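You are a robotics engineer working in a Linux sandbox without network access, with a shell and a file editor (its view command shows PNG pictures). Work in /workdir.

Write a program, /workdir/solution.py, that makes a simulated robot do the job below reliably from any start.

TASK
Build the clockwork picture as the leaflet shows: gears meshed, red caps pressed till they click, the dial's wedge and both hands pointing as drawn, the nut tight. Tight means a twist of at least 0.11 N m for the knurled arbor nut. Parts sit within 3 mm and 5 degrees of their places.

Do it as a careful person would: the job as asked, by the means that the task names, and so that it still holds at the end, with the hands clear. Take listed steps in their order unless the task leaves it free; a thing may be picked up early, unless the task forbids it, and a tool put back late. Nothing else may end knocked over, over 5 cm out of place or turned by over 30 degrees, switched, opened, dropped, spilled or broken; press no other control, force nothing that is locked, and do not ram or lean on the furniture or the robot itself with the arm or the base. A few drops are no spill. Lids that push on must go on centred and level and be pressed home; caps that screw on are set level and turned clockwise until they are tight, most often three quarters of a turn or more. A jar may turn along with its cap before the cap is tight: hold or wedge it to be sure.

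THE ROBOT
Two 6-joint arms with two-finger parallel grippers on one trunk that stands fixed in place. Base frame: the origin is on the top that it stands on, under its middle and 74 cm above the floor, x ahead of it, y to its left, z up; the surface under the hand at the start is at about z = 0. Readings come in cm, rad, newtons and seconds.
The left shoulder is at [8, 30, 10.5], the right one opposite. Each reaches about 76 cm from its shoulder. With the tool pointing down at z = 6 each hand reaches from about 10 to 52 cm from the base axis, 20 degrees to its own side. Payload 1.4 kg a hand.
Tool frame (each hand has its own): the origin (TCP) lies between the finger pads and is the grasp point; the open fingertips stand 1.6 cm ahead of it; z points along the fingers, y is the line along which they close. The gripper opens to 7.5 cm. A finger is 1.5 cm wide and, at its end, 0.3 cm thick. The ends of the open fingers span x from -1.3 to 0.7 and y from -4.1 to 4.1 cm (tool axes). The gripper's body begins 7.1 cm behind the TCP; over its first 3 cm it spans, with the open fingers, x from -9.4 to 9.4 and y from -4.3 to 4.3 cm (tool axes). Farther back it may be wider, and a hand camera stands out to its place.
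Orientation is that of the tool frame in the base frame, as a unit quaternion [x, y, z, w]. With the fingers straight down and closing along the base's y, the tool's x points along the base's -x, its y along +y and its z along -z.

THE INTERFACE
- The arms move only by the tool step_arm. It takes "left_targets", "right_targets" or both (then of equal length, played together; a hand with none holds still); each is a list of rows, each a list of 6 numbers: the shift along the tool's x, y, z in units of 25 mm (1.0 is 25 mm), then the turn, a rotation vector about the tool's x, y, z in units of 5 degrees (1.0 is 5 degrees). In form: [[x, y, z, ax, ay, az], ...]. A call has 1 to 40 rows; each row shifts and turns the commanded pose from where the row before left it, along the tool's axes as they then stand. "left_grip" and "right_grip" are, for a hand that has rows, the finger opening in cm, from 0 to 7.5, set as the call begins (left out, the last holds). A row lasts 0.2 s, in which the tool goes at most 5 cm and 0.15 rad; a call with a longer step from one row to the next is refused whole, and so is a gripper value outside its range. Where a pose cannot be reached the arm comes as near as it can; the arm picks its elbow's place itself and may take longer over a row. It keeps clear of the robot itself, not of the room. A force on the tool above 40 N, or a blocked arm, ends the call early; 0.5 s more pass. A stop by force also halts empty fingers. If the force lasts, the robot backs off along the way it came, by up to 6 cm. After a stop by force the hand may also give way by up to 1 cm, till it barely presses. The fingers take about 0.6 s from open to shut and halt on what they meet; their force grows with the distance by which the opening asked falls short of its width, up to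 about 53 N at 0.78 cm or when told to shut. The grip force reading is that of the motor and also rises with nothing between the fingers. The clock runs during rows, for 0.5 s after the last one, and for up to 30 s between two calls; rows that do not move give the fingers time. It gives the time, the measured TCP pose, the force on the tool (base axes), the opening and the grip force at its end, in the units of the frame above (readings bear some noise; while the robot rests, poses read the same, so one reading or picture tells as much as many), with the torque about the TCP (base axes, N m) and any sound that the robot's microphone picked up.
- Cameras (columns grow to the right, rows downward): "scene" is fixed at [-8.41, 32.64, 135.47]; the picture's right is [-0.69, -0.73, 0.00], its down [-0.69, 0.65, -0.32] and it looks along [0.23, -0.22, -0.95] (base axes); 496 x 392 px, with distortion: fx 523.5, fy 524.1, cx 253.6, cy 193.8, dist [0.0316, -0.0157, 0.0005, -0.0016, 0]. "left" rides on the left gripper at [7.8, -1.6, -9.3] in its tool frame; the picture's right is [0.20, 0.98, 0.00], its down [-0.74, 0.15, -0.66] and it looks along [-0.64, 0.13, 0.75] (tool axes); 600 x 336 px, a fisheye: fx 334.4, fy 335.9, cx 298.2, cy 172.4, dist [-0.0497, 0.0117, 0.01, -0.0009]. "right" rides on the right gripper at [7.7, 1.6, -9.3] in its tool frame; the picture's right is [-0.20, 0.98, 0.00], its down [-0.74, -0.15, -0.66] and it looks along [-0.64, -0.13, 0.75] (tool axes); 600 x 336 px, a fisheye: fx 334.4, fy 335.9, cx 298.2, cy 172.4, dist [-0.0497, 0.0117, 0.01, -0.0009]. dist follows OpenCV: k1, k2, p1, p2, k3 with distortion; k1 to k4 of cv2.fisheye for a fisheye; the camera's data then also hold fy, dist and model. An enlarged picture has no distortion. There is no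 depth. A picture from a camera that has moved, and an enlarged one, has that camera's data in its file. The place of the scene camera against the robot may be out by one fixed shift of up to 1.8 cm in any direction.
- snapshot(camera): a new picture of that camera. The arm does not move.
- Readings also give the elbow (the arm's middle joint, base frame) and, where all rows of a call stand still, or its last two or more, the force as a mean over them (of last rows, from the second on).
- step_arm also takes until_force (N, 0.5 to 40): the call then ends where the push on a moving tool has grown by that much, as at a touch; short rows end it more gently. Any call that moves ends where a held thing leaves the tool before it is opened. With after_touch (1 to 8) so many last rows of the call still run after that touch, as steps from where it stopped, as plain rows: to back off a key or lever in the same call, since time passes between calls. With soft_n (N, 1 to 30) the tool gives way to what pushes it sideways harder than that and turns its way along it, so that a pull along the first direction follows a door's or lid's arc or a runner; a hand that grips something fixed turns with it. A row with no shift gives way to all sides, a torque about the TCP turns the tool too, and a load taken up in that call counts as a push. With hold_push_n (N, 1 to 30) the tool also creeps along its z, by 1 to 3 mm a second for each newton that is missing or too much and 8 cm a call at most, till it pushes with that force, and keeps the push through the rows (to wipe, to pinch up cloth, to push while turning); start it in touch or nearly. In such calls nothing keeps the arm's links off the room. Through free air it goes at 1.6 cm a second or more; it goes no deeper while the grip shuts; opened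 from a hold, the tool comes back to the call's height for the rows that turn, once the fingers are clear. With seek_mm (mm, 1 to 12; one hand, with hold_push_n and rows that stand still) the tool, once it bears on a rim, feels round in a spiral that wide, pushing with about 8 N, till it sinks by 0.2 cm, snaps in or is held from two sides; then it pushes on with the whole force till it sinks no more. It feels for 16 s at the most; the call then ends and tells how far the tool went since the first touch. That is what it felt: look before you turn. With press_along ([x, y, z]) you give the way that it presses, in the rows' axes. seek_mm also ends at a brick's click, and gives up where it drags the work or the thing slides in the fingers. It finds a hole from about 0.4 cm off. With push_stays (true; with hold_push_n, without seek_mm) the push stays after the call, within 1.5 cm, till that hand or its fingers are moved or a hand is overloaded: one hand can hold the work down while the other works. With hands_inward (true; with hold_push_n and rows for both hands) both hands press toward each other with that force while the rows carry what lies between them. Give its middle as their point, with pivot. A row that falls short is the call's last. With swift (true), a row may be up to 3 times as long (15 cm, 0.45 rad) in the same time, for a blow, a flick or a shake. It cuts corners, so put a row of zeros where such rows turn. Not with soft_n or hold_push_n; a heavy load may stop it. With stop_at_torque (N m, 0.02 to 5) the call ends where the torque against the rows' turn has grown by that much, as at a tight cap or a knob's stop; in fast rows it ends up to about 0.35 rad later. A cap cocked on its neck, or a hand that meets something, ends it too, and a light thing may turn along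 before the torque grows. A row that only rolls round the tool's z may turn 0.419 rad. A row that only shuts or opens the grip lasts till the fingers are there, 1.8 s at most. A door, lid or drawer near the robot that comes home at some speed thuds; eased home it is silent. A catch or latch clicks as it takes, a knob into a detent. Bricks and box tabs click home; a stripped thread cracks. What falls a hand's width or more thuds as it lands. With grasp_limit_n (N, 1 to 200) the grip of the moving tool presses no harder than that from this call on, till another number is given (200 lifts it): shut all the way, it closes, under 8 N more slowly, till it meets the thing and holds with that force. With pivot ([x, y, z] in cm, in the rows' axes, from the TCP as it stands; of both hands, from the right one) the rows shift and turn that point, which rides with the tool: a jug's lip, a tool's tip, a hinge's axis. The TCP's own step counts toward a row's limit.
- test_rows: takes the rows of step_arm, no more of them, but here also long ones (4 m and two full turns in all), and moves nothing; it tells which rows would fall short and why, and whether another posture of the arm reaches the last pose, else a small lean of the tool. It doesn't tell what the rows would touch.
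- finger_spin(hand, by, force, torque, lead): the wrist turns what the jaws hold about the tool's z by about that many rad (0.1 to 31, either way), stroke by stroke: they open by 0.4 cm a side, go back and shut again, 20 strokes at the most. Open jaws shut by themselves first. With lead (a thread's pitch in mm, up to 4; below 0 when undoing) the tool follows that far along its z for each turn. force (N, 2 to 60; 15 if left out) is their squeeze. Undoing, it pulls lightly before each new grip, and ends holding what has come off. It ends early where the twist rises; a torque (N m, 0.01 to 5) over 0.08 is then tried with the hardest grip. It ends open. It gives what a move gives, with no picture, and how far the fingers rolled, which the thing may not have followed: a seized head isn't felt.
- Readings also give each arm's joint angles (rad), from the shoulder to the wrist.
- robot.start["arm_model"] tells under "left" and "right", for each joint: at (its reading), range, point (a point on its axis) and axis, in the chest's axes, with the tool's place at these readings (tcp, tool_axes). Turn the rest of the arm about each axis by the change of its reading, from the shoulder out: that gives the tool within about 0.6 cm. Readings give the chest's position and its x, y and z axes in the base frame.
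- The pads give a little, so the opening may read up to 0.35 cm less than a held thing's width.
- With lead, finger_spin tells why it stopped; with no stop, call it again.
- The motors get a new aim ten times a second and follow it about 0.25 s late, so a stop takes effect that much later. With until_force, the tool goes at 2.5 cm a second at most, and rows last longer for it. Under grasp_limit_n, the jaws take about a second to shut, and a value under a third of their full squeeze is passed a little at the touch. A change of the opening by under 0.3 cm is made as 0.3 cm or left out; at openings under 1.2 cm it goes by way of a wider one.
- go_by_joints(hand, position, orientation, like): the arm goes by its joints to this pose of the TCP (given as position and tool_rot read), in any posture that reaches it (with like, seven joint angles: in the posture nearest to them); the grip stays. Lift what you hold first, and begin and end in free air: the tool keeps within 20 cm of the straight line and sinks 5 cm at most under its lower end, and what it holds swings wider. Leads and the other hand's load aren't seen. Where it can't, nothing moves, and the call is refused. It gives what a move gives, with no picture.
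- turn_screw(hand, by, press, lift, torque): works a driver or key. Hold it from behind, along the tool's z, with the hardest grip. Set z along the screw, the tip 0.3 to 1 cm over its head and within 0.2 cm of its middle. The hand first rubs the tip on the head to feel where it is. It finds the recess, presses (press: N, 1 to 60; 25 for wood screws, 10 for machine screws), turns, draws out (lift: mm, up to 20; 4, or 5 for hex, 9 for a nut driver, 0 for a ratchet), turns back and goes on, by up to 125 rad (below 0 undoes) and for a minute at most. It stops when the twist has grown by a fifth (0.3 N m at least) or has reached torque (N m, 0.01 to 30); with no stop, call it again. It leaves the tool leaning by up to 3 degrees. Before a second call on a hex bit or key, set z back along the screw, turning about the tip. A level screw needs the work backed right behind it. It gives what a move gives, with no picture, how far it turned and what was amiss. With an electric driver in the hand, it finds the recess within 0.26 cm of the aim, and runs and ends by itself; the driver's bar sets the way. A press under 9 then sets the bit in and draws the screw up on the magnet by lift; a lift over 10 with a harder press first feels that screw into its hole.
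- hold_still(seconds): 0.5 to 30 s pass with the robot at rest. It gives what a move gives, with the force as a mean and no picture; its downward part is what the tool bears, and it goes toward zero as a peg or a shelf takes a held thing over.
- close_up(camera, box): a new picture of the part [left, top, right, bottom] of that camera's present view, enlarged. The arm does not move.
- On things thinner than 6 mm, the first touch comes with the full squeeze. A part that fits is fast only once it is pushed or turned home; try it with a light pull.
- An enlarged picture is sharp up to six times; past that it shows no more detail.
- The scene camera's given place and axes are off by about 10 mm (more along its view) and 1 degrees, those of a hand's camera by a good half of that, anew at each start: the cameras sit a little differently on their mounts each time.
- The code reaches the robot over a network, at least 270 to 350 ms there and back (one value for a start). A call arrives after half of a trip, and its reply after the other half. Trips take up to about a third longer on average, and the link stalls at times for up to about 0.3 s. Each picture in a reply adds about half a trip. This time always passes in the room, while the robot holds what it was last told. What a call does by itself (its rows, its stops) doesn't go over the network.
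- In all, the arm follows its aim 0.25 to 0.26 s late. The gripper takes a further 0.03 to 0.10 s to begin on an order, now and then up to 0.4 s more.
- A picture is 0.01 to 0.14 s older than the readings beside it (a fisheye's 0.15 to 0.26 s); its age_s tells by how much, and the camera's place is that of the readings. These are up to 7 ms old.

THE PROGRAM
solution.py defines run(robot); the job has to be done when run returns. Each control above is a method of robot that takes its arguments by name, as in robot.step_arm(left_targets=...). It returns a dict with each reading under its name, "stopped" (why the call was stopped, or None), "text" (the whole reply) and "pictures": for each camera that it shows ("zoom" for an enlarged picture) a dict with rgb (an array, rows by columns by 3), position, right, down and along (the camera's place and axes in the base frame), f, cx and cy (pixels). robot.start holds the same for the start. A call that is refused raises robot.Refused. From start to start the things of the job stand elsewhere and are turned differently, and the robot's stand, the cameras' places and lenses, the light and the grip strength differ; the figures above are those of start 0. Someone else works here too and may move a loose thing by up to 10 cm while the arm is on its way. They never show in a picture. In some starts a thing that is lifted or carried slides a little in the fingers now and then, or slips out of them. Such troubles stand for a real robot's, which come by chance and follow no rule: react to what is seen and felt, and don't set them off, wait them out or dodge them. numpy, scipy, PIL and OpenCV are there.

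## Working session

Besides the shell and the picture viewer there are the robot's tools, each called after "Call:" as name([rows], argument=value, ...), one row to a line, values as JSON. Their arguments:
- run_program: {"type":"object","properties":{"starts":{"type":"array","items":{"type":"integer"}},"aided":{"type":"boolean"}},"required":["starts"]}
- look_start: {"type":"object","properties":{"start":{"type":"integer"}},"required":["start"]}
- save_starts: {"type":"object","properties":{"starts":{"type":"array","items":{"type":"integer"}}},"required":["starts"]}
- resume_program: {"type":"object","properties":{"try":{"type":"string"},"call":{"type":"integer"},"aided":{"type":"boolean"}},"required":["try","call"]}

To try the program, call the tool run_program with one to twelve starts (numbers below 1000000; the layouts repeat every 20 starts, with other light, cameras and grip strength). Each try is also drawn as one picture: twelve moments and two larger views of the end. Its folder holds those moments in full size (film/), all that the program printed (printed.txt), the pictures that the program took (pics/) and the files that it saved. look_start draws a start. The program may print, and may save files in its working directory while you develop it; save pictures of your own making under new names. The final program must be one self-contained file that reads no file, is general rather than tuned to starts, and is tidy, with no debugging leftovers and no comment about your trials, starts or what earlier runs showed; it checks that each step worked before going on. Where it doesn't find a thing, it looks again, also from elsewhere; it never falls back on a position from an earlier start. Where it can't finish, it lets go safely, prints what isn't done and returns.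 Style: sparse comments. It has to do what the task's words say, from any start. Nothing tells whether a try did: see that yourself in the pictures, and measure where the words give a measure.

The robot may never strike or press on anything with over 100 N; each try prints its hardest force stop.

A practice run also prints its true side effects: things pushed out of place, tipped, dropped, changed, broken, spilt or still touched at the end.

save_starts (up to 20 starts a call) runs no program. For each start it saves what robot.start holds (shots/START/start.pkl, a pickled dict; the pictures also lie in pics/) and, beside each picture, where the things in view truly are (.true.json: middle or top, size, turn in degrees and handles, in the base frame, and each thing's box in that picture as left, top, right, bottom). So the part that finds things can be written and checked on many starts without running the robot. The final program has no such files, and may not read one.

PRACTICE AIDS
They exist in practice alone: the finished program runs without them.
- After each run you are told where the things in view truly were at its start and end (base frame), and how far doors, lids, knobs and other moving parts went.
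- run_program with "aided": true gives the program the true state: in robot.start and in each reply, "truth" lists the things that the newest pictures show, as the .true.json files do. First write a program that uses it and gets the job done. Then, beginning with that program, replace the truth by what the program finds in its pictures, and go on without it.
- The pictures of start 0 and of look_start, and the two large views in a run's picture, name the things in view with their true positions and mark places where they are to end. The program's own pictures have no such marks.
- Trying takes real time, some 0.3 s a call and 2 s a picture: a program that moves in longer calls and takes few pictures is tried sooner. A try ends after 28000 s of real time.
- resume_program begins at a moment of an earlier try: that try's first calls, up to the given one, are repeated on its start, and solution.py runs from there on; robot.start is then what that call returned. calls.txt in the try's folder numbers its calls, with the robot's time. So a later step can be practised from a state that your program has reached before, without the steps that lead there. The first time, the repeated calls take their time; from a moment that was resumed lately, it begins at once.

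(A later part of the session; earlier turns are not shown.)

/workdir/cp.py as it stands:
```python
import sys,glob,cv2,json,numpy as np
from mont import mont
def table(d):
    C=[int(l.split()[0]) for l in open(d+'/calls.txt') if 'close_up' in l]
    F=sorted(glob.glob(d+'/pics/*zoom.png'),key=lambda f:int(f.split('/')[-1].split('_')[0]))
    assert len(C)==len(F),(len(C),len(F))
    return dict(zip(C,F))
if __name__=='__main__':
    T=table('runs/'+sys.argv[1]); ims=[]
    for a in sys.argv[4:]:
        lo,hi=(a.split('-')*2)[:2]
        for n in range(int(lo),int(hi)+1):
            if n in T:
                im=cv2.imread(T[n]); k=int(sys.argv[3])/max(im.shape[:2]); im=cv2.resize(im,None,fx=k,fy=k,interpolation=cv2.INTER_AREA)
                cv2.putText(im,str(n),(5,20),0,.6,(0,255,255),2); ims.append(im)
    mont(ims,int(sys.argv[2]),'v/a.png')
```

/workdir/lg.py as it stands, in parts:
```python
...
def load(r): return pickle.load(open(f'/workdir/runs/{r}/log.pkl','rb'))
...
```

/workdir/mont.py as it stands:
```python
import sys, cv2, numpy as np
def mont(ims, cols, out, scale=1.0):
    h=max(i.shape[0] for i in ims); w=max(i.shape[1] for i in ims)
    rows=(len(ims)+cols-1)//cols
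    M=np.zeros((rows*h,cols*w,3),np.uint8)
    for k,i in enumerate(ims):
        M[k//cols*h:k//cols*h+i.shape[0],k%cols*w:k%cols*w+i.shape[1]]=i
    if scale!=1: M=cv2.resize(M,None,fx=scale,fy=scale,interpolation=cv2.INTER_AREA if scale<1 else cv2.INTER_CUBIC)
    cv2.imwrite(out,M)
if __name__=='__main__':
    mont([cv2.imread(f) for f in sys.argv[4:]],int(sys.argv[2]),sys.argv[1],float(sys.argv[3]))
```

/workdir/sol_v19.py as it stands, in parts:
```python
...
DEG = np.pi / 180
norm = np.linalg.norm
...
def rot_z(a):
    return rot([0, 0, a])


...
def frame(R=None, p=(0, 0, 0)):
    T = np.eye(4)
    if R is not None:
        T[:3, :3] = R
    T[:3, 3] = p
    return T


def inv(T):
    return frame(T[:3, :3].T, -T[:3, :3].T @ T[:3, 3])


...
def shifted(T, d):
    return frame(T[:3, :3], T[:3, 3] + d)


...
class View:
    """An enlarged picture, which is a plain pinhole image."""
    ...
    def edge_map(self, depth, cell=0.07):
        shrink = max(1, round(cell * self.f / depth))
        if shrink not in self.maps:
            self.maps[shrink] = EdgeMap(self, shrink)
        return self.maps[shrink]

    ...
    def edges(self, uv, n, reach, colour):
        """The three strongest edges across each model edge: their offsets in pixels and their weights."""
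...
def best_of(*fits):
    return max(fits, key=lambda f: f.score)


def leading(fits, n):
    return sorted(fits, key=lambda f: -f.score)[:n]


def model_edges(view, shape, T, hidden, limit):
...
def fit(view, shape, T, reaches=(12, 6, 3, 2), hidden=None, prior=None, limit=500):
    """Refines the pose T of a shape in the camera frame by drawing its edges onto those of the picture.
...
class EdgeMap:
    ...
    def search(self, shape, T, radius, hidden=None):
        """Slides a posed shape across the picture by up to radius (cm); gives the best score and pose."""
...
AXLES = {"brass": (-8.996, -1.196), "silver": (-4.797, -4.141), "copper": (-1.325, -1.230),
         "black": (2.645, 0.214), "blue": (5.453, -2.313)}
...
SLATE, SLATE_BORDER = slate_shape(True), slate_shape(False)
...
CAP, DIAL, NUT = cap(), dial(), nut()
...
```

View /workdir/v/a.png

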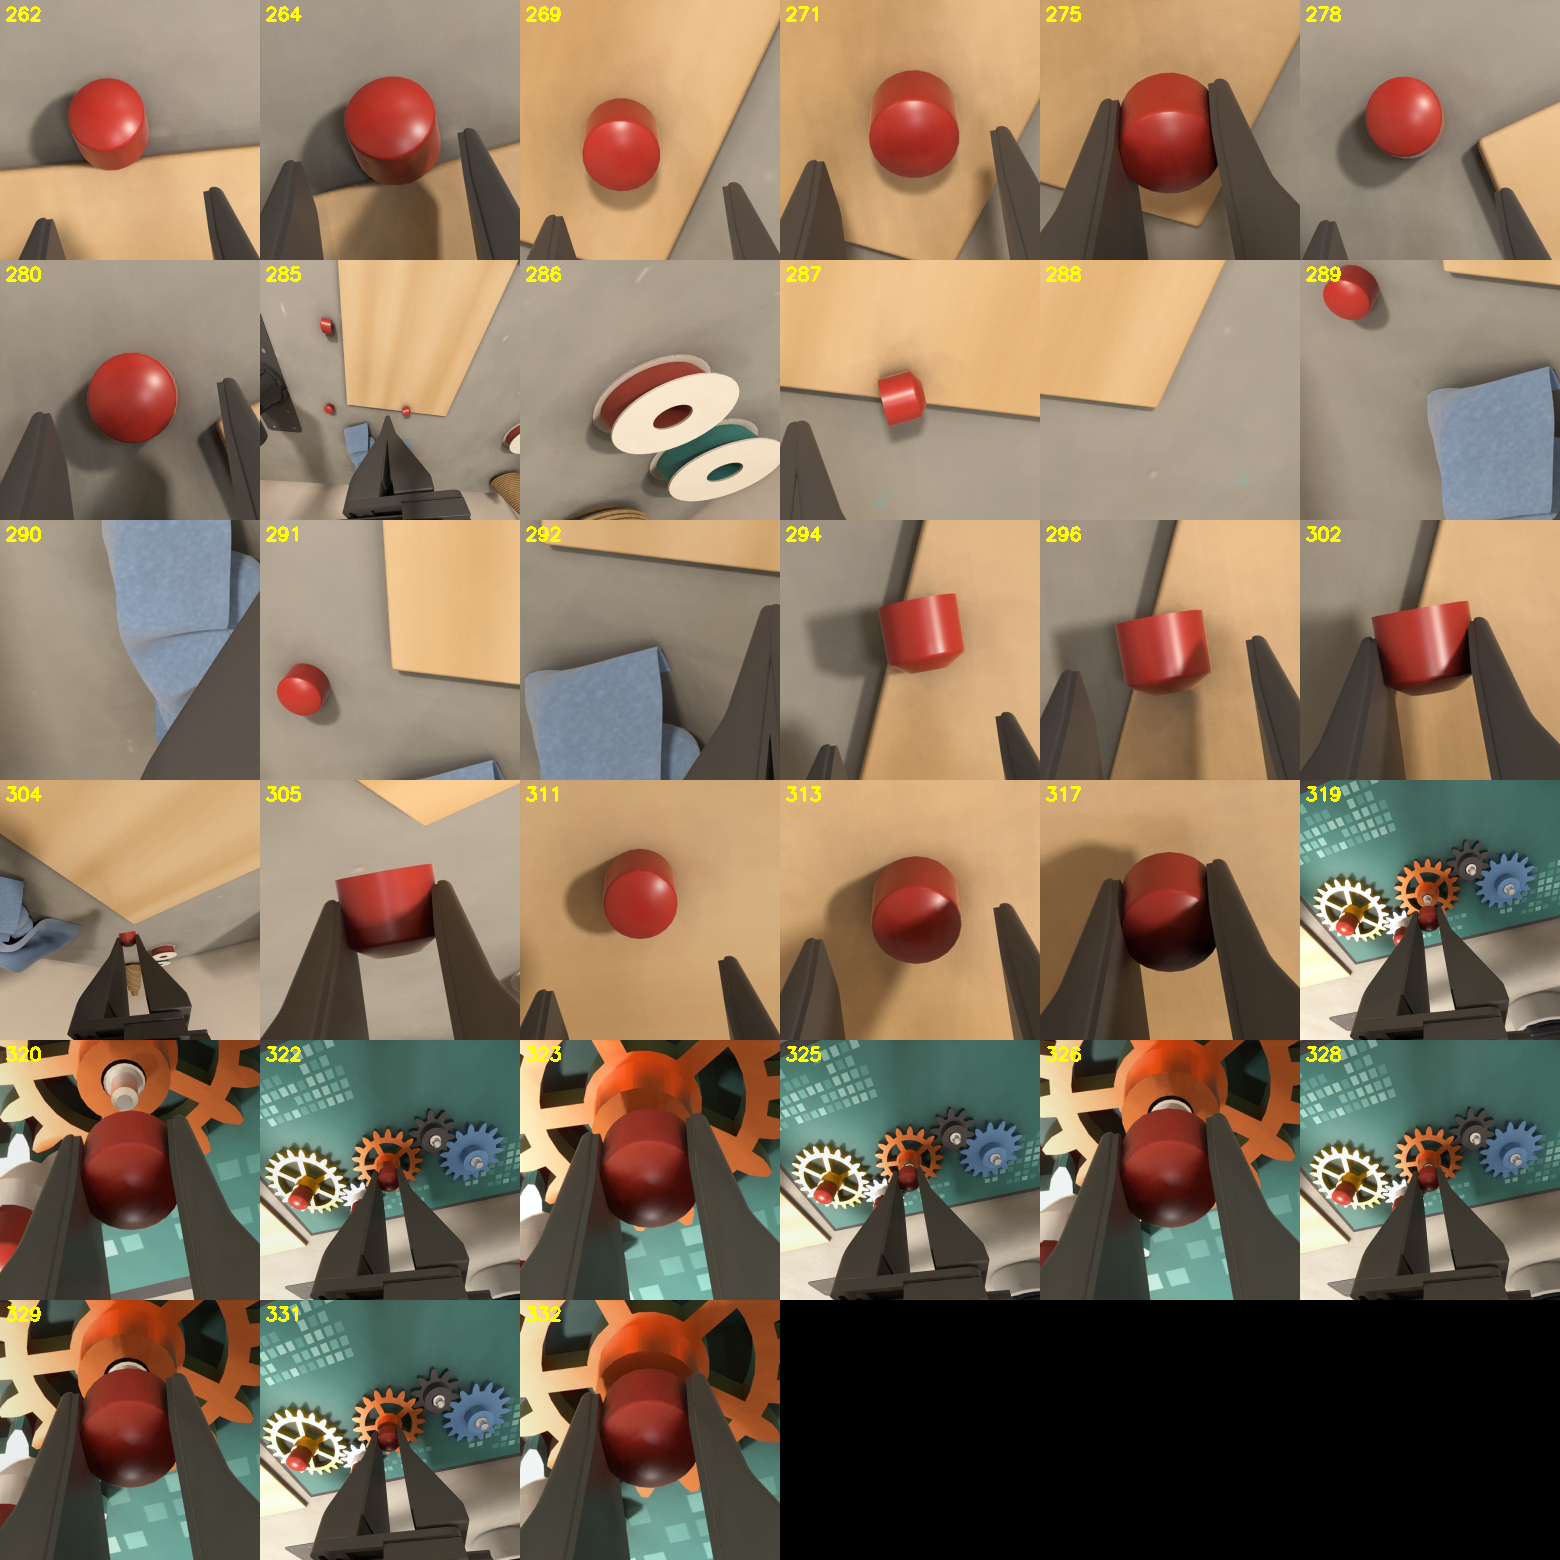

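```bash
cd /workdir && python cp.py 028_start9018 6 260 192-237 && cp v/a.png v/b.png && python cp.py 028_start9018 7 220 338-350 362-364 377-379 403-446
```

```text
(no output)
```

View /workdir/v/b.png

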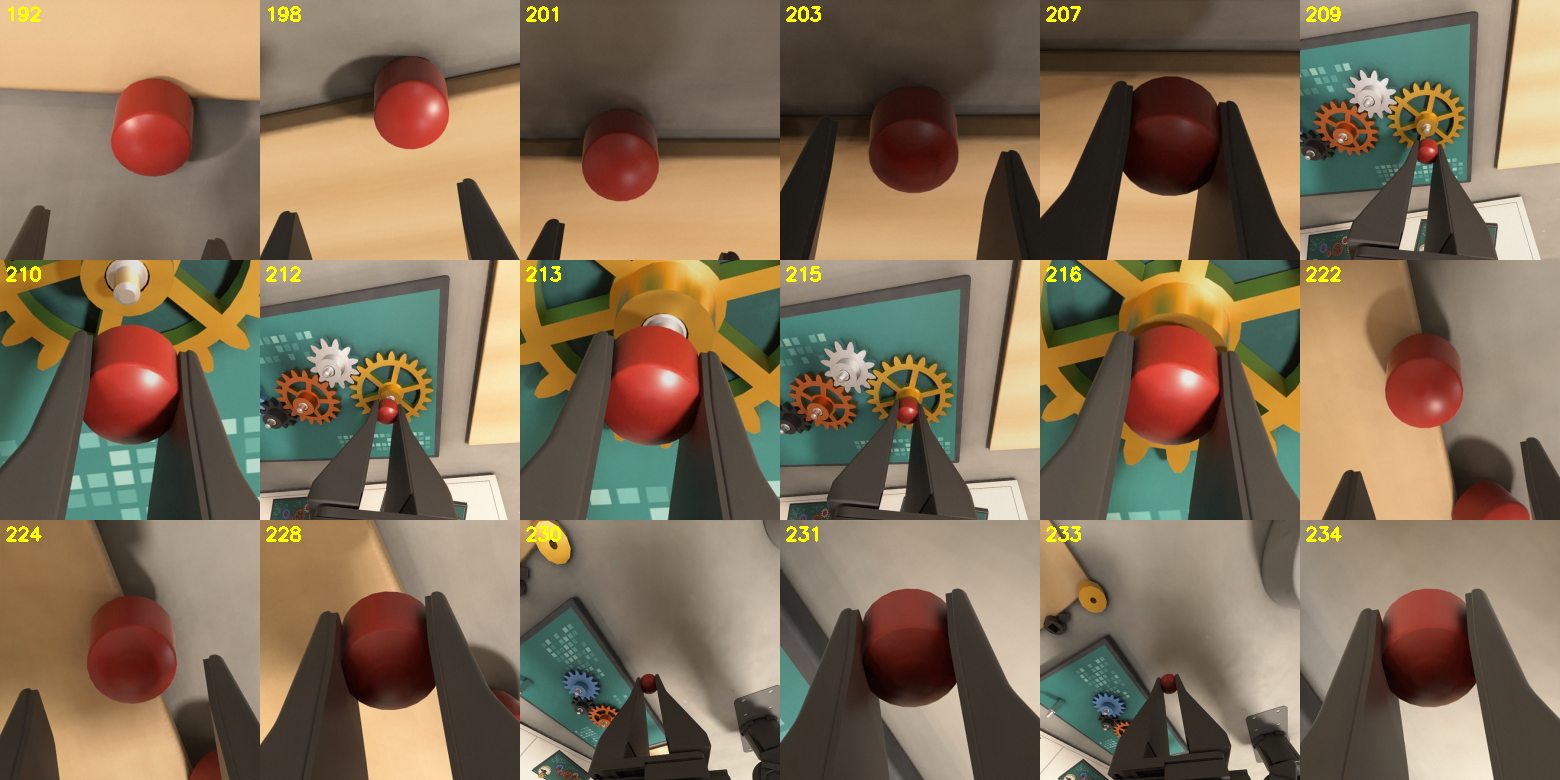

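View /workdir/v/a.png

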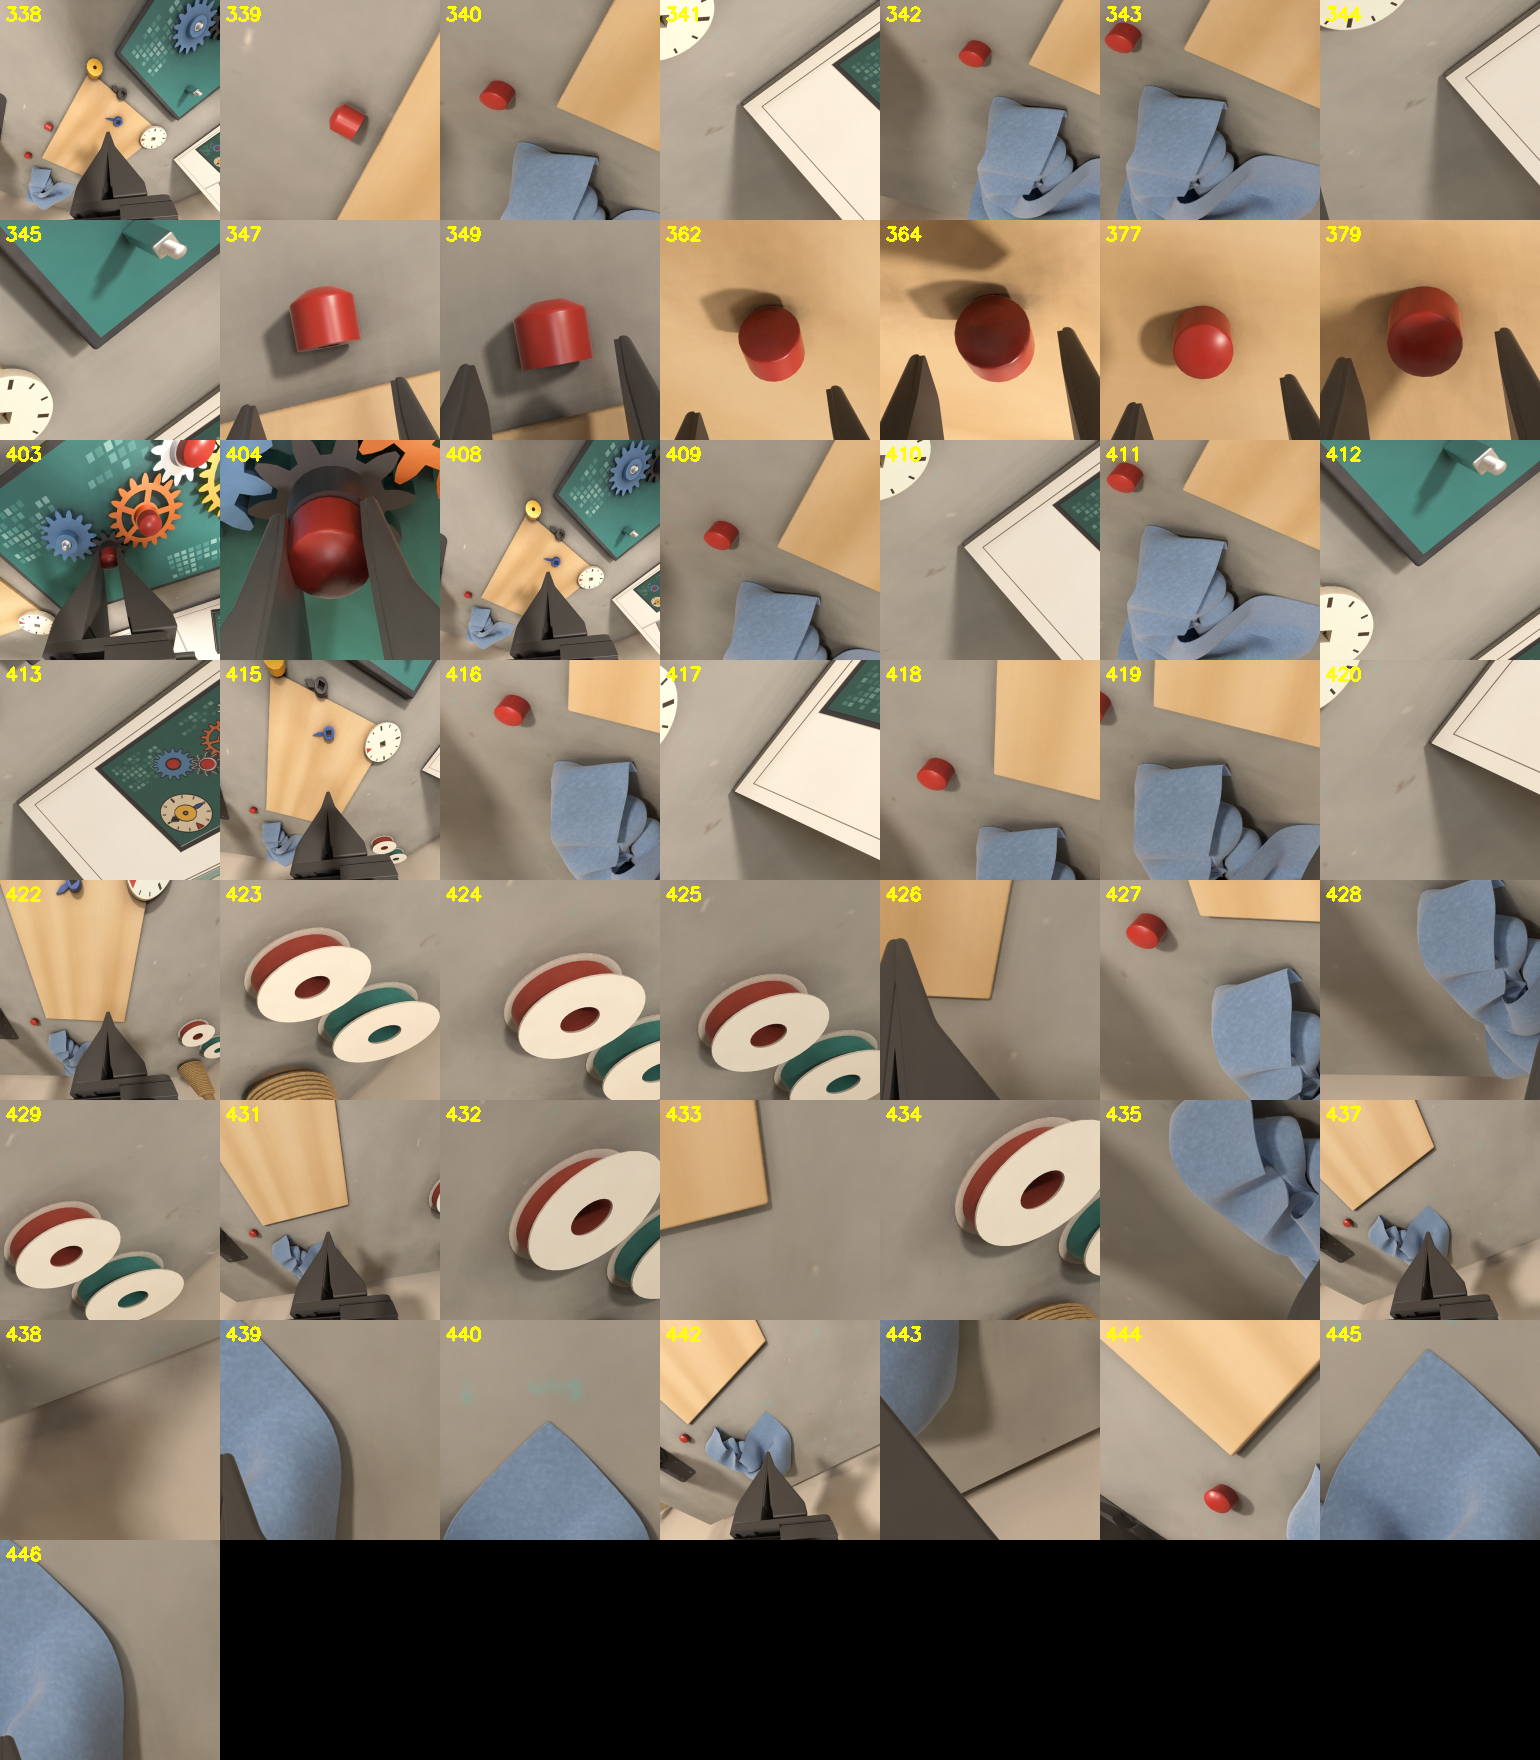

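```bash
cd /workdir && cmp solution.py sol_v19.py && cat > probe.py <<'EOF'
def run(robot):
    s=robot.start
    print(s['text'][:1500])
    print({k:v for k,v in s.items() if k in ('heard','stopped')})
EOF
cp probe.py solution.py
```

```text
(no output)
```

Call:
resume_program(try="028_start9018", call=217, aided=true)

```text
start 9018: the program ran to its end; ended at 380 s after 0 calls; force stops 0; side effects: brass wheel is still touched; axle cap is still touched; picture: runs/029_start9018/film.png
truly, at the start (base frame, cm): painted slate with axles middle [30.8, 10.4, 2.6], turned -92.0 degrees; brass gear wheel middle [29.7, 49.8, 1.4], turned 91.0 degrees; silver gear wheel middle [24.3, 39.0, 1.4], turned -90.0 degrees; copper gear wheel middle [29.2, 31.6, 1.4], turned 119.0 degrees; black gear wheel middle [39.7, 44.0, 1.2], turned 143.0 degrees; blue gear wheel middle [17.0, 44.6, 0.8], turned 174.0 degrees; clock dial middle [38.5, -8.9, 1.1], turned 133.0 degrees; black hour hand middle [25.8, -6.4, 0.8], turned 87.0 degrees; blue minute hand middle [28.6, -11.1, 1.1], turned 118.0 degrees; red axle cap middle [36.9, -28.6, 1.3], turned 75.0 degrees; red axle cap middle [20.1, -25.0, 1.3], turned -168.0 degrees; red axle cap middle [19.2, -20.9, 0.9], turned 68.0 degrees; red axle cap middle [19.3, -16.2, 1.0], turned 58.0 degrees; red axle cap middle [18.7, -33.2, 0.7], turned 58.0 degrees; knurled arbor nut middle [20.6, -6.3, 0.9], turned -105.0 degrees; gear wheel board middle [29.5, 39.5, 0.3], turned -90.0 degrees
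truly, at the end (base frame, cm): painted slate with axles middle [30.8, 10.4, 2.6], turned -92.0 degrees; brass gear wheel middle [29.9, 19.4, 2.5], turned 39.0 degrees; silver gear wheel middle [26.8, 15.3, 2.5], turned -176.0 degrees; copper gear wheel middle [29.7, 11.7, 2.5], turned 80.0 degrees; black gear wheel middle [31.0, 7.7, 2.5], turned 175.0 degrees; blue gear wheel middle [28.4, 5.0, 2.5], turned 119.0 degrees; clock dial middle [38.5, -8.9, 1.1], turned 133.0 degrees; black hour hand middle [25.9, -6.4, 0.8], turned 87.0 degrees; blue minute hand middle [28.6, -11.2, 1.1], turned 118.0 degrees; red axle cap middle [36.9, -28.6, 1.3], turned 75.0 degrees; red axle cap middle [20.1, -25.0, 1.3], turned -168.0 degrees; red axle cap middle [19.2, -20.9, 0.9], turned 68.0 degrees; red axle cap middle [18.7, -33.2, 0.7], turned 58.0 degrees; knurled arbor nut middle [20.6, -6.3, 0.9], turned -105.0 degrees; napkin middle [25.0, -45.3, 2.0], its own corners [[24.1, -36.5, 0.1], [22.7, -43.5, 0.6], [24.0, -55.7, 0.1], [33.1, -39.4, 0.1]], 24% lying open; gear wheel board middle [29.5, 39.5, 0.3], turned -90.0 degrees
time: 379.4
left_position: [30.12, 19.45, 4.85]
left_tool_rot: [0.205, 0.978, -0.027, -0.005]
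left_contact_force: [1.3, 0.1, 13.6]
left_mean force: [1.37, -0.63, 14.01]
left_torque: [0.23, -0.02, 0.02]
left_opening: 1.44
left_finger_force: 55.8
left_joint angles: [0.384, 0.176, 0.0, 1.941, 1.023, 1.517, -0.03]
left_elbow: [12.21, 27.5, 36.49]
right_position: [27.58, -35.5, 13.36]
right_tool_rot: [0.158, 0.987, 0.019, 0.023]
right_contact_force: [-0.5, -0.3, -0.5]
right_mean force: [-0.28, 0.15, 0.16]
right_torque: [-0.01, -0.01, -0.02]
right_opening: 2.8
right_finger_force: 0.1
right_joint angles: [-0.288, -0.059, 0.0, 1.843, 1.314, 1.527, 0.03]
right_elbow: [6.41, -30.1, 36.91]
left joints allow a turn about the tool's z of: [2.094, -2.094]
chest position: [0.01, 0.01, 10.5]
chest axes: [[1.0, 0.0, 0.0001], [0.0, 1.0, 0.0001], [-0.0001, -0.0001, 1.0]]
heard: snap
{'stopped': None, 'heard': 'snap'}
```

```bash
cd /workdir && cat > probe.py <<'EOF'
def show(r):
    print(r['time'],r['left_position'],r['left_contact_force'],r['left_opening'],r['left_finger_force'],r.get('heard'),r['stopped'])
    for t in r.get('truth') or []:
        if 'cap' in t['name'] and t['centre'][2]>3: print('   ',t)
def run(robot):
    show(robot.start)
    show(robot.snapshot(camera='left') | {k:v for k,v in robot.start.items() if k.startswith('left_') or k=='time'})
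    show(robot.step_arm(left_targets=[[0]*6]*4,left_grip=2.6))
    show(robot.snapshot(camera='left') | {k:v for k,v in robot.start.items() if k.startswith('left_') or k=='time'})
    show(robot.step_arm(left_targets=[[0,0,-0.25,0,0,0]]*4+[[0]*6]))
    show(robot.snapshot(camera='left') | {k:v for k,v in robot.start.items() if k.startswith('left_') or k=='time'})
    show(robot.step_arm(left_targets=[[0,0,-0.5,0,0,0]]*4+[[0]*6]))
    show(robot.snapshot(camera='left') | {k:v for k,v in robot.start.items() if k.startswith('left_') or k=='time'})
EOF
cp probe.py solution.py
```

```text
(no output)
```

Call:
resume_program(try="028_start9018", call=217, aided=true)

```text
start 9018: the program ran to its end; ended at 388 s after 7 calls; force stops 0; side effects: none; picture: runs/030_start9018/film.png
truly, at the start (base frame, cm): painted slate with axles middle [30.8, 10.4, 2.6], turned -92.0 degrees; brass gear wheel middle [29.7, 49.8, 1.4], turned 91.0 degrees; silver gear wheel middle [24.3, 39.0, 1.4], turned -90.0 degrees; copper gear wheel middle [29.2, 31.6, 1.4], turned 119.0 degrees; black gear wheel middle [39.7, 44.0, 1.2], turned 143.0 degrees; blue gear wheel middle [17.0, 44.6, 0.8], turned 174.0 degrees; clock dial middle [38.5, -8.9, 1.1], turned 133.0 degrees; black hour hand middle [25.8, -6.4, 0.8], turned 87.0 degrees; blue minute hand middle [28.6, -11.1, 1.1], turned 118.0 degrees; red axle cap middle [36.9, -28.6, 1.3], turned 75.0 degrees; red axle cap middle [20.1, -25.0, 1.3], turned -168.0 degrees; red axle cap middle [19.2, -20.9, 0.9], turned 68.0 degrees; red axle cap middle [19.3, -16.2, 1.0], turned 58.0 degrees; red axle cap middle [18.7, -33.2, 0.7], turned 58.0 degrees; knurled arbor nut middle [20.6, -6.3, 0.9], turned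 -105.0 degrees; gear wheel board middle [29.5, 39.5, 0.3], turned -90.0 degrees
truly, at the end (base frame, cm): painted slate with axles middle [30.8, 10.4, 2.6], turned -92.0 degrees; brass gear wheel middle [29.9, 19.4, 2.5], turned 39.0 degrees; silver gear wheel middle [26.8, 15.3, 2.5], turned -176.0 degrees; copper gear wheel middle [29.7, 11.7, 2.5], turned 80.0 degrees; black gear wheel middle [31.0, 7.7, 2.5], turned 175.0 degrees; blue gear wheel middle [28.4, 5.0, 2.5], turned 119.0 degrees; clock dial middle [38.5, -8.9, 1.1], turned 133.0 degrees; black hour hand middle [25.9, -6.4, 0.8], turned 87.0 degrees; blue minute hand middle [28.6, -11.2, 1.1], turned 118.0 degrees; red axle cap middle [36.9, -28.6, 1.3], turned 75.0 degrees; red axle cap middle [20.1, -25.0, 1.3], turned -168.0 degrees; red axle cap middle [19.2, -20.9, 0.9], turned 68.0 degrees; red axle cap middle [29.9, 19.4, 4.0], turned 44.0 degrees; red axle cap middle [18.7, -33.2, 0.7], turned 58.0 degrees; knurled arbor nut middle [20.6, -6.3, 0.9], turned -105.0 degrees; napkin middle [25.0, -45.3, 2.0], its own corners [[24.1, -36.5, 0.1], [22.7, -43.5, 0.6], [24.0, -55.7, 0.1], [33.1, -39.4, 0.1]], 24% lying open
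379.4 [30.12, 19.45, 4.85] [1.3, 0.1, 13.6] 1.44 55.8 snap None
    {'name': 'red axle cap', 'centre': [29.9, 19.4, 4.1], 'size': [1.6, 1.6, 1.4], 'yaw': 44.0, 'tilt': 4, 'foot_top_z': [3.3, 4.8]}
379.4 [30.12, 19.45, 4.85] [1.3, 0.1, 13.6] 1.44 55.8 None None
    {'name': 'red axle cap', 'centre': [29.9, 19.4, 4.1], 'size': [1.6, 1.6, 1.4], 'yaw': 44.0, 'tilt': 4, 'foot_top_z': [3.3, 4.8]}
382.7 [30.11, 19.46, 4.97] [-0.5, 0.7, -0.1] 2.65 0.0 None None
    {'name': 'red axle cap', 'centre': [29.9, 19.4, 4.0], 'size': [1.6, 1.6, 1.4], 'yaw': 44.0, 'tilt': 0, 'foot_top_z': [3.4, 4.7]}
379.4 [30.12, 19.45, 4.85] [1.3, 0.1, 13.6] 1.44 55.8 None None
    {'name': 'red axle cap', 'centre': [29.9, 19.4, 4.0], 'size': [1.6, 1.6, 1.4], 'yaw': 44.0, 'tilt': 0, 'foot_top_z': [3.4, 4.7]}
385.1 [30.2, 19.45, 6.7] [0.1, -0.8, -0.8] 2.65 0.0 None None
    {'name': 'red axle cap', 'centre': [29.9, 19.4, 4.0], 'size': [1.6, 1.6, 1.4], 'yaw': 44.0, 'tilt': 0, 'foot_top_z': [3.4, 4.7]}
379.4 [30.12, 19.45, 4.85] [1.3, 0.1, 13.6] 1.44 55.8 None None
    {'name': 'red axle cap', 'centre': [29.9, 19.4, 4.0], 'size': [1.6, 1.6, 1.4], 'yaw': 44.0, 'tilt': 0, 'foot_top_z': [3.4, 4.7]}
387.6 [30.35, 19.8, 11.66] [-0.1, 0.7, -1.0] 2.65 0.1 None None
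    {'name': 'red axle cap', 'centre': [29.9, 19.4, 4.0], 'size': [1.6, 1.6, 1.4], 'yaw': 44.0, 'tilt': 0, 'foot_top_z': [3.4, 4.7]}
379.4 [30.12, 19.45, 4.85] [1.3, 0.1, 13.6] 1.44 55.8 None None
    {'name': 'red axle cap', 'centre': [29.9, 19.4, 4.0], 'size': [1.6, 1.6, 1.4], 'yaw': 44.0, 'tilt': 0, 'foot_top_z': [3.4, 4.7]}
```

```bash
cd /workdir && cp sol_v19.py solution.py && python - <<'EOF'
import cv2,json,numpy as np
from cp import table
from mont import mont
T=table('runs/028_start9018')
P=np.array([29.9,19.4,4.0]); ims=[]
for n,f in T.items():
    if n<219: continue
    c=json.load(open(f[:-3]+'json')); d=P-np.array(c['position']); x,y,z=(np.dot(d,c[k]) for k in ('right','down','along'))
    if z<3 or z>32: continue
    u,v=c['f']*x/z+c['cx'],c['f']*y/z+c['cy']; im=cv2.imread(f); h=int(c['f']*4.0/z)
    if not (10<u<im.shape[1]-10 and 10<v<im.shape[0]-10): continue
    crop=cv2.getRectSubPix(im,(2*h,2*h),(float(u),float(v))); crop=cv2.resize(crop,(260,260),interpolation=cv2.INTER_CUBIC)
    cv2.putText(crop,str(n),(5,20),0,.6,(0,255,255),2); ims.append(crop)
print(len(ims)); mont(ims[:36],6,'v/a.png')
EOF
```

```text
24
```

View /workdir/v/a.png

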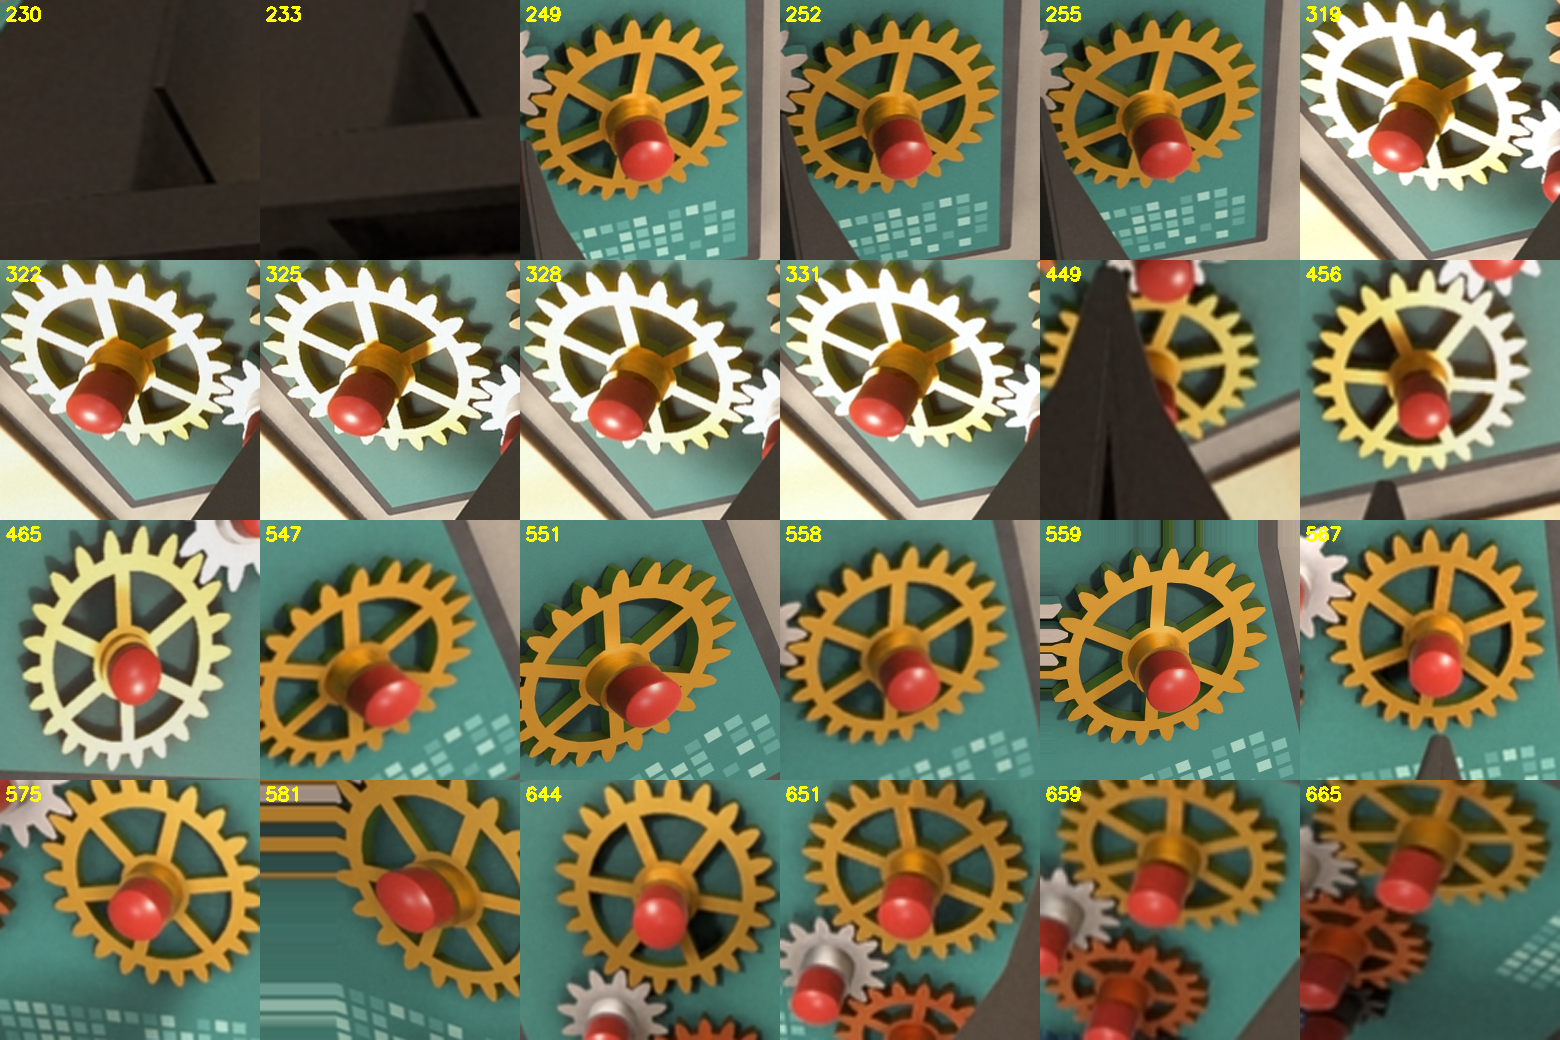

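```bash
cd /workdir && sed -n 1,263p src/fit.py | grep -n "^def \|^class \|    def " ; sed -n '/^class View/,/^class EdgeMap/p' src/fit.py; sed -n '/^def fit/,/^def best_of/p' src/fit.py
```

```text
4:class Shape:
7:    def __init__(self):
11:    def outline(self, poly, z, face=1, step=0.12, colour=(0, 0, 0), wall=True, trim=0.0):
21:    def circle(self, r, z, at=(0, 0), face=1, hole=False, step=0.12):
27:    def lathe(self, profile, step=0.07):
37:    def barrel(self, r, z0, z1, at=(0, 0)):
40:    def corners(self, poly, z0, z1, step=0.15):
46:    def line(self, a, b, step=0.12):
52:    def solid(self, layers, radius):
61:    def done(self):
65:    def hides(self, X, eye):
74:    def visible(self, T):
95:def hull(points):
99:def prism(poly, z0, z1):
103:def screen(solids):
107:    def hidden(P):
118:class View:
121:    def __init__(self, picture):
131:    def edge_map(self, depth, cell=0.07):
137:    def project(self, X):
140:    def inside(self, uv, margin=3):
143:    def sample(self, uv, image=None):
149:    def edges(self, uv, n, reach, colour):
171:class Fit:
174:    def __init__(self, T, score=0.0, count=0):
178:def best_of(*fits):
182:def leading(fits, n):
186:def model_edges(view, shape, T, hidden, limit):
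201:def fit(view, shape, T, reaches=(12, 6, 3, 2), hidden=None, prior=None, limit=500):
233:class EdgeMap:
236:    def __init__(self, view, shrink):
248:    def search(self, shape, T, radius, hidden=None):
class View:
    """An enlarged picture, which is a plain pinhole image."""

    def __init__(self, picture):
        self.rgb, self.f = picture["rgb"], picture["f"]
        self.c = np.array([picture["cx"], picture["cy"]]) - 0.5
        self.size = np.array(self.rgb.shape[1::-1])
        raw = self.rgb.astype(np.float32)
        self.fine = cv2.GaussianBlur(raw, (0, 0), 0.8)
        self.coarse = cv2.GaussianBlur(raw, (0, 0), 1.6)
        self.maps = {}
        self.grain = max(0.25, 1.5 * float(np.median(np.abs(np.diff(self.fine[::3], axis=1)))))

    def edge_map(self, depth, cell=0.07):
        shrink = max(1, round(cell * self.f / depth))
        if shrink not in self.maps:
            self.maps[shrink] = EdgeMap(self, shrink)
        return self.maps[shrink]

    def project(self, X):
        return X[..., :2] / np.maximum(X[..., 2:], 0.3) * self.f + self.c

    def inside(self, uv, margin=3):
        return ((uv > margin) & (uv < self.size - 1 - margin)).all(axis=-1)

    def sample(self, uv, image=None):
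        flat = uv.reshape(len(uv), -1, 2).astype(np.float32)
        got = cv2.remap(self.fine if image is None else image, flat, None, cv2.INTER_LINEAR,
                        borderMode=cv2.BORDER_REPLICATE)
        return got.reshape(uv.shape[:-1] + got.shape[2:])

    def edges(self, uv, n, reach, colour):
        """The three strongest edges across each model edge: their offsets in pixels and their weights."""
        stride = 1.0 if reach <= 9 else 2.0
        s = np.arange(-int(reach / stride) - 2, int(reach / stride) + 3) * stride
        along = np.c_[-n[:, 1], n[:, 0]][:, None, None] * (np.array([-1.5, 0, 1.5]) * stride)[:, None]
        strip = self.sample((uv[:, None] + s[:, None] * n[:, None])[:, :, None] + along,
                            self.fine if stride == 1 else self.coarse)
        profile = strip.mean(axis=2)
        g = (profile[:, 2:] - profile[:, :-2]) / 2
        sideways = norm(strip[:, 1:-1, 2] - strip[:, 1:-1, 0], axis=2) / 3
        size = norm(g, axis=2)
        strength = np.where(colour.any(axis=1)[:, None], -(g * colour[:, None]).sum(2), size)
        a, b, c = strength[:, :-2], strength[:, 1:-1], strength[:, 2:]
        peak = (b > a) & (b >= c) & (b > 1.5 * self.grain) & (sideways[:, 1:-1] < 0.7 * size[:, 1:-1])
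        where = s[2:-2] + stride * 0.5 * (a - c) / np.minimum(a - 2 * b + c, -1e-6)
        floor = 3 * self.grain + 0.012 * profile[:, 2:-2].sum(2) / 3
        nearby = cv2.dilate(b, np.ones((1, 9), np.uint8))
        weight = np.where(peak, b * b / (b * b + floor * floor + np.maximum(nearby * nearby - 2 * b * b, 0)), 0)
        best = np.argsort(-np.where(peak, b, 0), axis=1)[:, :3]
        return np.take_along_axis(where, best, 1), np.take_along_axis(weight, best, 1)


class Fit:
    """A pose in the camera frame, with the share and the number of its edge points that the picture bears out."""

    def __init__(self, T, score=0.0, count=0):
        self.T, self.score, self.count = T, score, count


def best_of(*fits):
    return max(fits, key=lambda f: f.score)


def leading(fits, n):
    return sorted(fits, key=lambda f: -f.score)[:n]


def model_edges(view, shape, T, hidden, limit):
    X, D, C = shape.visible(T)
    P = apply(T, X)
    uv = view.project(P)
    keep = view.inside(uv) & (P[:, 2] > 2)
    if hidden is not None:
        keep[keep] = ~hidden(P[keep])
    keep = np.flatnonzero(keep)
    if len(keep) > limit:
        keep = keep[np.linspace(0, len(keep) - 1, limit).astype(int)]
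    X, P, uv = X[keep], P[keep], uv[keep]
    t = unit(view.project(P + 0.01 * D[keep] @ T[:3, :3].T) - uv)
    return X, uv, np.c_[-t[:, 1], t[:, 0]], C[keep]


def fit(view, shape, T, reaches=(12, 6, 3, 2), hidden=None, prior=None, limit=500):
    """Refines the pose T of a shape in the camera frame by drawing its edges onto those of the picture.

    prior is (pose, 6 x 6 stiffness) over shifts and turns along the camera's axes.
    """
    result = Fit(T)
    for reach in reaches:
        X, uv, n, colour = model_edges(view, shape, T, hidden, limit)
        if len(X) <= 5:
            return Fit(T)
        offsets, weights = view.edges(uv, n, max(reach, 3), colour)
        seen, rows = ((uv - view.c) * n).sum(1)[:, None] + offsets, np.arange(len(X))
        for sigma in reach * np.array([0.7, 0.5, 0.35, 0.3]):
            P = apply(T, X)
            xy = P[:, :2] / P[:, 2:]
            miss = seen - (view.f * (xy * n).sum(1))[:, None]
            pull = weights / (1 + (miss / sigma) ** 2) ** 2
            pick = pull.argmax(axis=1)
            w, r = pull[rows, pick] / max(1.0, sigma) ** 2, miss[rows, pick]
            grad = np.c_[n, -(xy * n).sum(1)] * (view.f / P[:, 2])[:, None]
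            J = np.c_[grad, np.cross(P - T[:3, 3], grad)]
            H, g = J.T @ (J * w[:, None]) + np.diag([3.0, 3, 3, 10, 10, 10]), J.T @ (w * r)
            if prior is not None:
                off = np.r_[prior[0][:3, 3] - T[:3, 3], rotvec(prior[0][:3, :3] @ T[:3, :3].T)]
                H, g = H + prior[1], g + prior[1] @ off
            d = np.linalg.solve(H, g)
            T = frame(rot(d[3:]) @ T[:3, :3], T[:3, 3] + d[:3])
        match = (weights * np.exp(-0.5 * (miss / max(0.9, 0.3 * reach)) ** 2)).max(axis=1)
        result = Fit(T, match.mean(), match.sum())
    return result


class EdgeMap:
def fit(view, shape, T, reaches=(12, 6, 3, 2), hidden=None, prior=None, limit=500):
    """Refines the pose T of a shape in the camera frame by drawing its edges onto those of the picture.

    prior is (pose, 6 x 6 stiffness) over shifts and turns along the camera's axes.
    """
    result = Fit(T)
    for reach in reaches:
        X, uv, n, colour = model_edges(view, shape, T, hidden, limit)
        if len(X) <= 5:
            return Fit(T)
        offsets, weights = view.edges(uv, n, max(reach, 3), colour)
        seen, rows = ((uv - view.c) * n).sum(1)[:, None] + offsets, np.arange(len(X))
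        for sigma in reach * np.array([0.7, 0.5, 0.35, 0.3]):
            P = apply(T, X)
            xy = P[:, :2] / P[:, 2:]
            miss = seen - (view.f * (xy * n).sum(1))[:, None]
            pull = weights / (1 + (miss / sigma) ** 2) ** 2
            pick = pull.argmax(axis=1)
            w, r = pull[rows, pick] / max(1.0, sigma) ** 2, miss[rows, pick]
            grad = np.c_[n, -(xy * n).sum(1)] * (view.f / P[:, 2])[:, None]
            J = np.c_[grad, np.cross(P - T[:3, 3], grad)]
            H, g = J.T @ (J * w[:, None]) + np.diag([3.0, 3, 3, 10, 10, 10]), J.T @ (w * r)
            if prior is not None:
                off = np.r_[prior[0][:3, 3] - T[:3, 3], rotvec(prior[0][:3, :3] @ T[:3, :3].T)]
                H, g = H + prior[1], g + prior[1] @ off
            d = np.linalg.solve(H, g)
            T = frame(rot(d[3:]) @ T[:3, :3], T[:3, 3] + d[:3])
        match = (weights * np.exp(-0.5 * (miss / max(0.9, 0.3 * reach)) ** 2)).max(axis=1)
        result = Fit(T, match.mean(), match.sum())
    return result


class EdgeMap:
    """How strongly each place of a picture looks like an edge of each of 12 directions."""

    def __init__(self, view, shrink):
        self.view, self.shrink = weakref.proxy(view), shrink
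        small = cv2.resize(view.fine, None, fx=1 / shrink, fy=1 / shrink, interpolation=cv2.INTER_AREA)
        gx, gy = (cv2.Sobel(small, cv2.CV_32F, a, 1 - a, scale=0.125) for a in (1, 0))
        xx, yy, xy = (gx * gx).sum(2), (gy * gy).sum(2), (gx * gy).sum(2)
        total = xx + yy + (2 + 2 * view.grain + 0.035 * small.mean(2)) ** 2
        maps = []
        for a in np.arange(12) * 2 * np.pi / 12:
            m = np.maximum(((xx - yy) * np.float32(np.cos(a)) + 2 * xy * np.float32(np.sin(a))) / total, 0)
            maps.append(cv2.GaussianBlur(m * m, (0, 0), 0.7))
        self.maps, self.windows = np.array(maps), {}

    def search(self, shape, T, radius, hidden=None):
        """Slides a posed shape across the picture by up to radius (cm); gives the best score and pose."""
        X, uv, n, _ = model_edges(self.view, shape, T, hidden, 160)
        if len(X) < 12:
            return Fit(T)
        depth = apply(T, X)[:, 2].mean()
        reach = 4 * int(np.ceil(radius * self.view.f / depth / self.shrink / 4))
        if reach not in self.windows:
            padded = np.pad(self.maps, ((0, 0), (reach, reach + 1), (reach, reach + 1)))
            self.windows[reach] = np.lib.stride_tricks.sliding_window_view(padded, (2 * reach + 1,) * 2, (1, 2))
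        at = np.round((uv + 0.5) / self.shrink - 0.5).astype(int)
        k = np.round(np.arctan2(n[:, 1], n[:, 0]) / np.pi * 12).astype(int) % 12
        score = self.windows[reach][k, at[:, 1], at[:, 0]].mean(axis=0)
        i, j = np.unravel_index(score.argmax(), score.shape)
        d = np.array([j - reach, i - reach, 0]) * self.shrink * depth / self.view.f
        return Fit(shifted(T, d), score[i, j], len(X))
```

```bash
cd /workdir && cat > o_caph.py <<'EOF'
import sys; sys.path[:0]=['/workdir']
import sol_v19 as S, cv2, json, numpy as np
from cp import table
from sol_v19 import *
run=sys.argv[1]; x,y,yaw=map(float,sys.argv[2:5]); lo=int(sys.argv[5])
T=table('runs/'+run); slate=frame(rot_z(yaw*DEG),[x,y,1.6])
for n,f in T.items():
    if n<lo: continue
    c=json.load(open(f[:-3]+'json'))
    if c['f']>800: continue
    c['rgb']=cv2.imread(f)[...,::-1]; view=View(c)
    eye=frame(Rotation.from_matrix(np.c_[c['right'],c['down'],c['along']]).as_matrix(),c['position'])
    G=inv(eye)@slate
    if norm(G[:3,3])>27 or G[2,3]<5: continue
    seeds=[view.edge_map(G[2,3]).search(SLATE,shifted(G,[0,0,d]),3) for d in (-1,-0.5,0,0.5,1)]
    F=best_of(*(fit(view,SLATE,s.T,(12,9,6,4,3,2,2),limit=900) for s in leading(seeds,3)))
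    if F.score<0.3: continue
    out=[]
    for name,at in AXLES.items():
        hs=np.arange(1.4,2.3,0.02); sc=[]
        for h in hs:
            X,uv,nn,col=model_edges(view,CAP.shape,F.T@frame(p=[*at,h]),None,300)
            if len(X)<30: sc.append(0); continue
            o,w=view.edges(uv,nn,4,col); sc.append((w*np.exp(-0.5*(o/0.9)**2)).max(1).mean())
        out.append(f'{name} {hs[np.argmax(sc)]:.2f}({max(sc):.2f})' if max(sc)>0.4 else name+' -')
    print(n,round(F.score,2),*out,sep='  ')
EOF
python o_caph.py 028_start9018 30.8 10.4 -92 219
```

```text
230  0.45  brass -  silver -  copper -  black -  blue -
249  0.5  brass 1.84(0.61)  silver -  copper -  black -  blue -
319  0.52  brass 1.90(0.61)  silver -  copper -  black -  blue -
325  0.49  brass 1.88(0.62)  silver -  copper -  black -  blue -
331  0.43  brass 1.88(0.65)  silver -  copper 1.96(0.43)  black -  blue -
449  0.56  brass -  silver 1.66(0.67)  copper 1.76(0.42)  black 1.74(0.91)  blue -
456  0.59  brass 1.94(0.62)  silver 1.76(0.81)  copper 1.82(0.73)  black 1.66(0.86)  blue -
465  0.66  brass 1.90(0.77)  silver 1.74(0.83)  copper 1.76(0.69)  black -  blue -
558  0.61  brass 1.86(0.58)  silver 1.72(0.68)  copper -  black 1.70(0.52)  blue -
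567  0.59  brass 1.80(0.69)  silver 1.72(0.72)  copper 1.74(0.68)  black 1.72(0.97)  blue -
```

```bash
cd /workdir && cat > probe.py <<'EOF'
def show(r):
    print(r.get('time'),r.get('left_position'),r.get('left_contact_force'),r.get('left_opening'),r.get('left_finger_force'),r.get('heard'),r['stopped'])
    for t in r.get('truth') or []:
        if 'cap' in t['name'] and t['centre'][2]>3: print('   ',t)
def run(robot):
    print(robot.start['text'][:1500])
    show(robot.start)
    show(robot.snapshot(camera='left'))
EOF
cp probe.py solution.py
```

```text
(no output)
```

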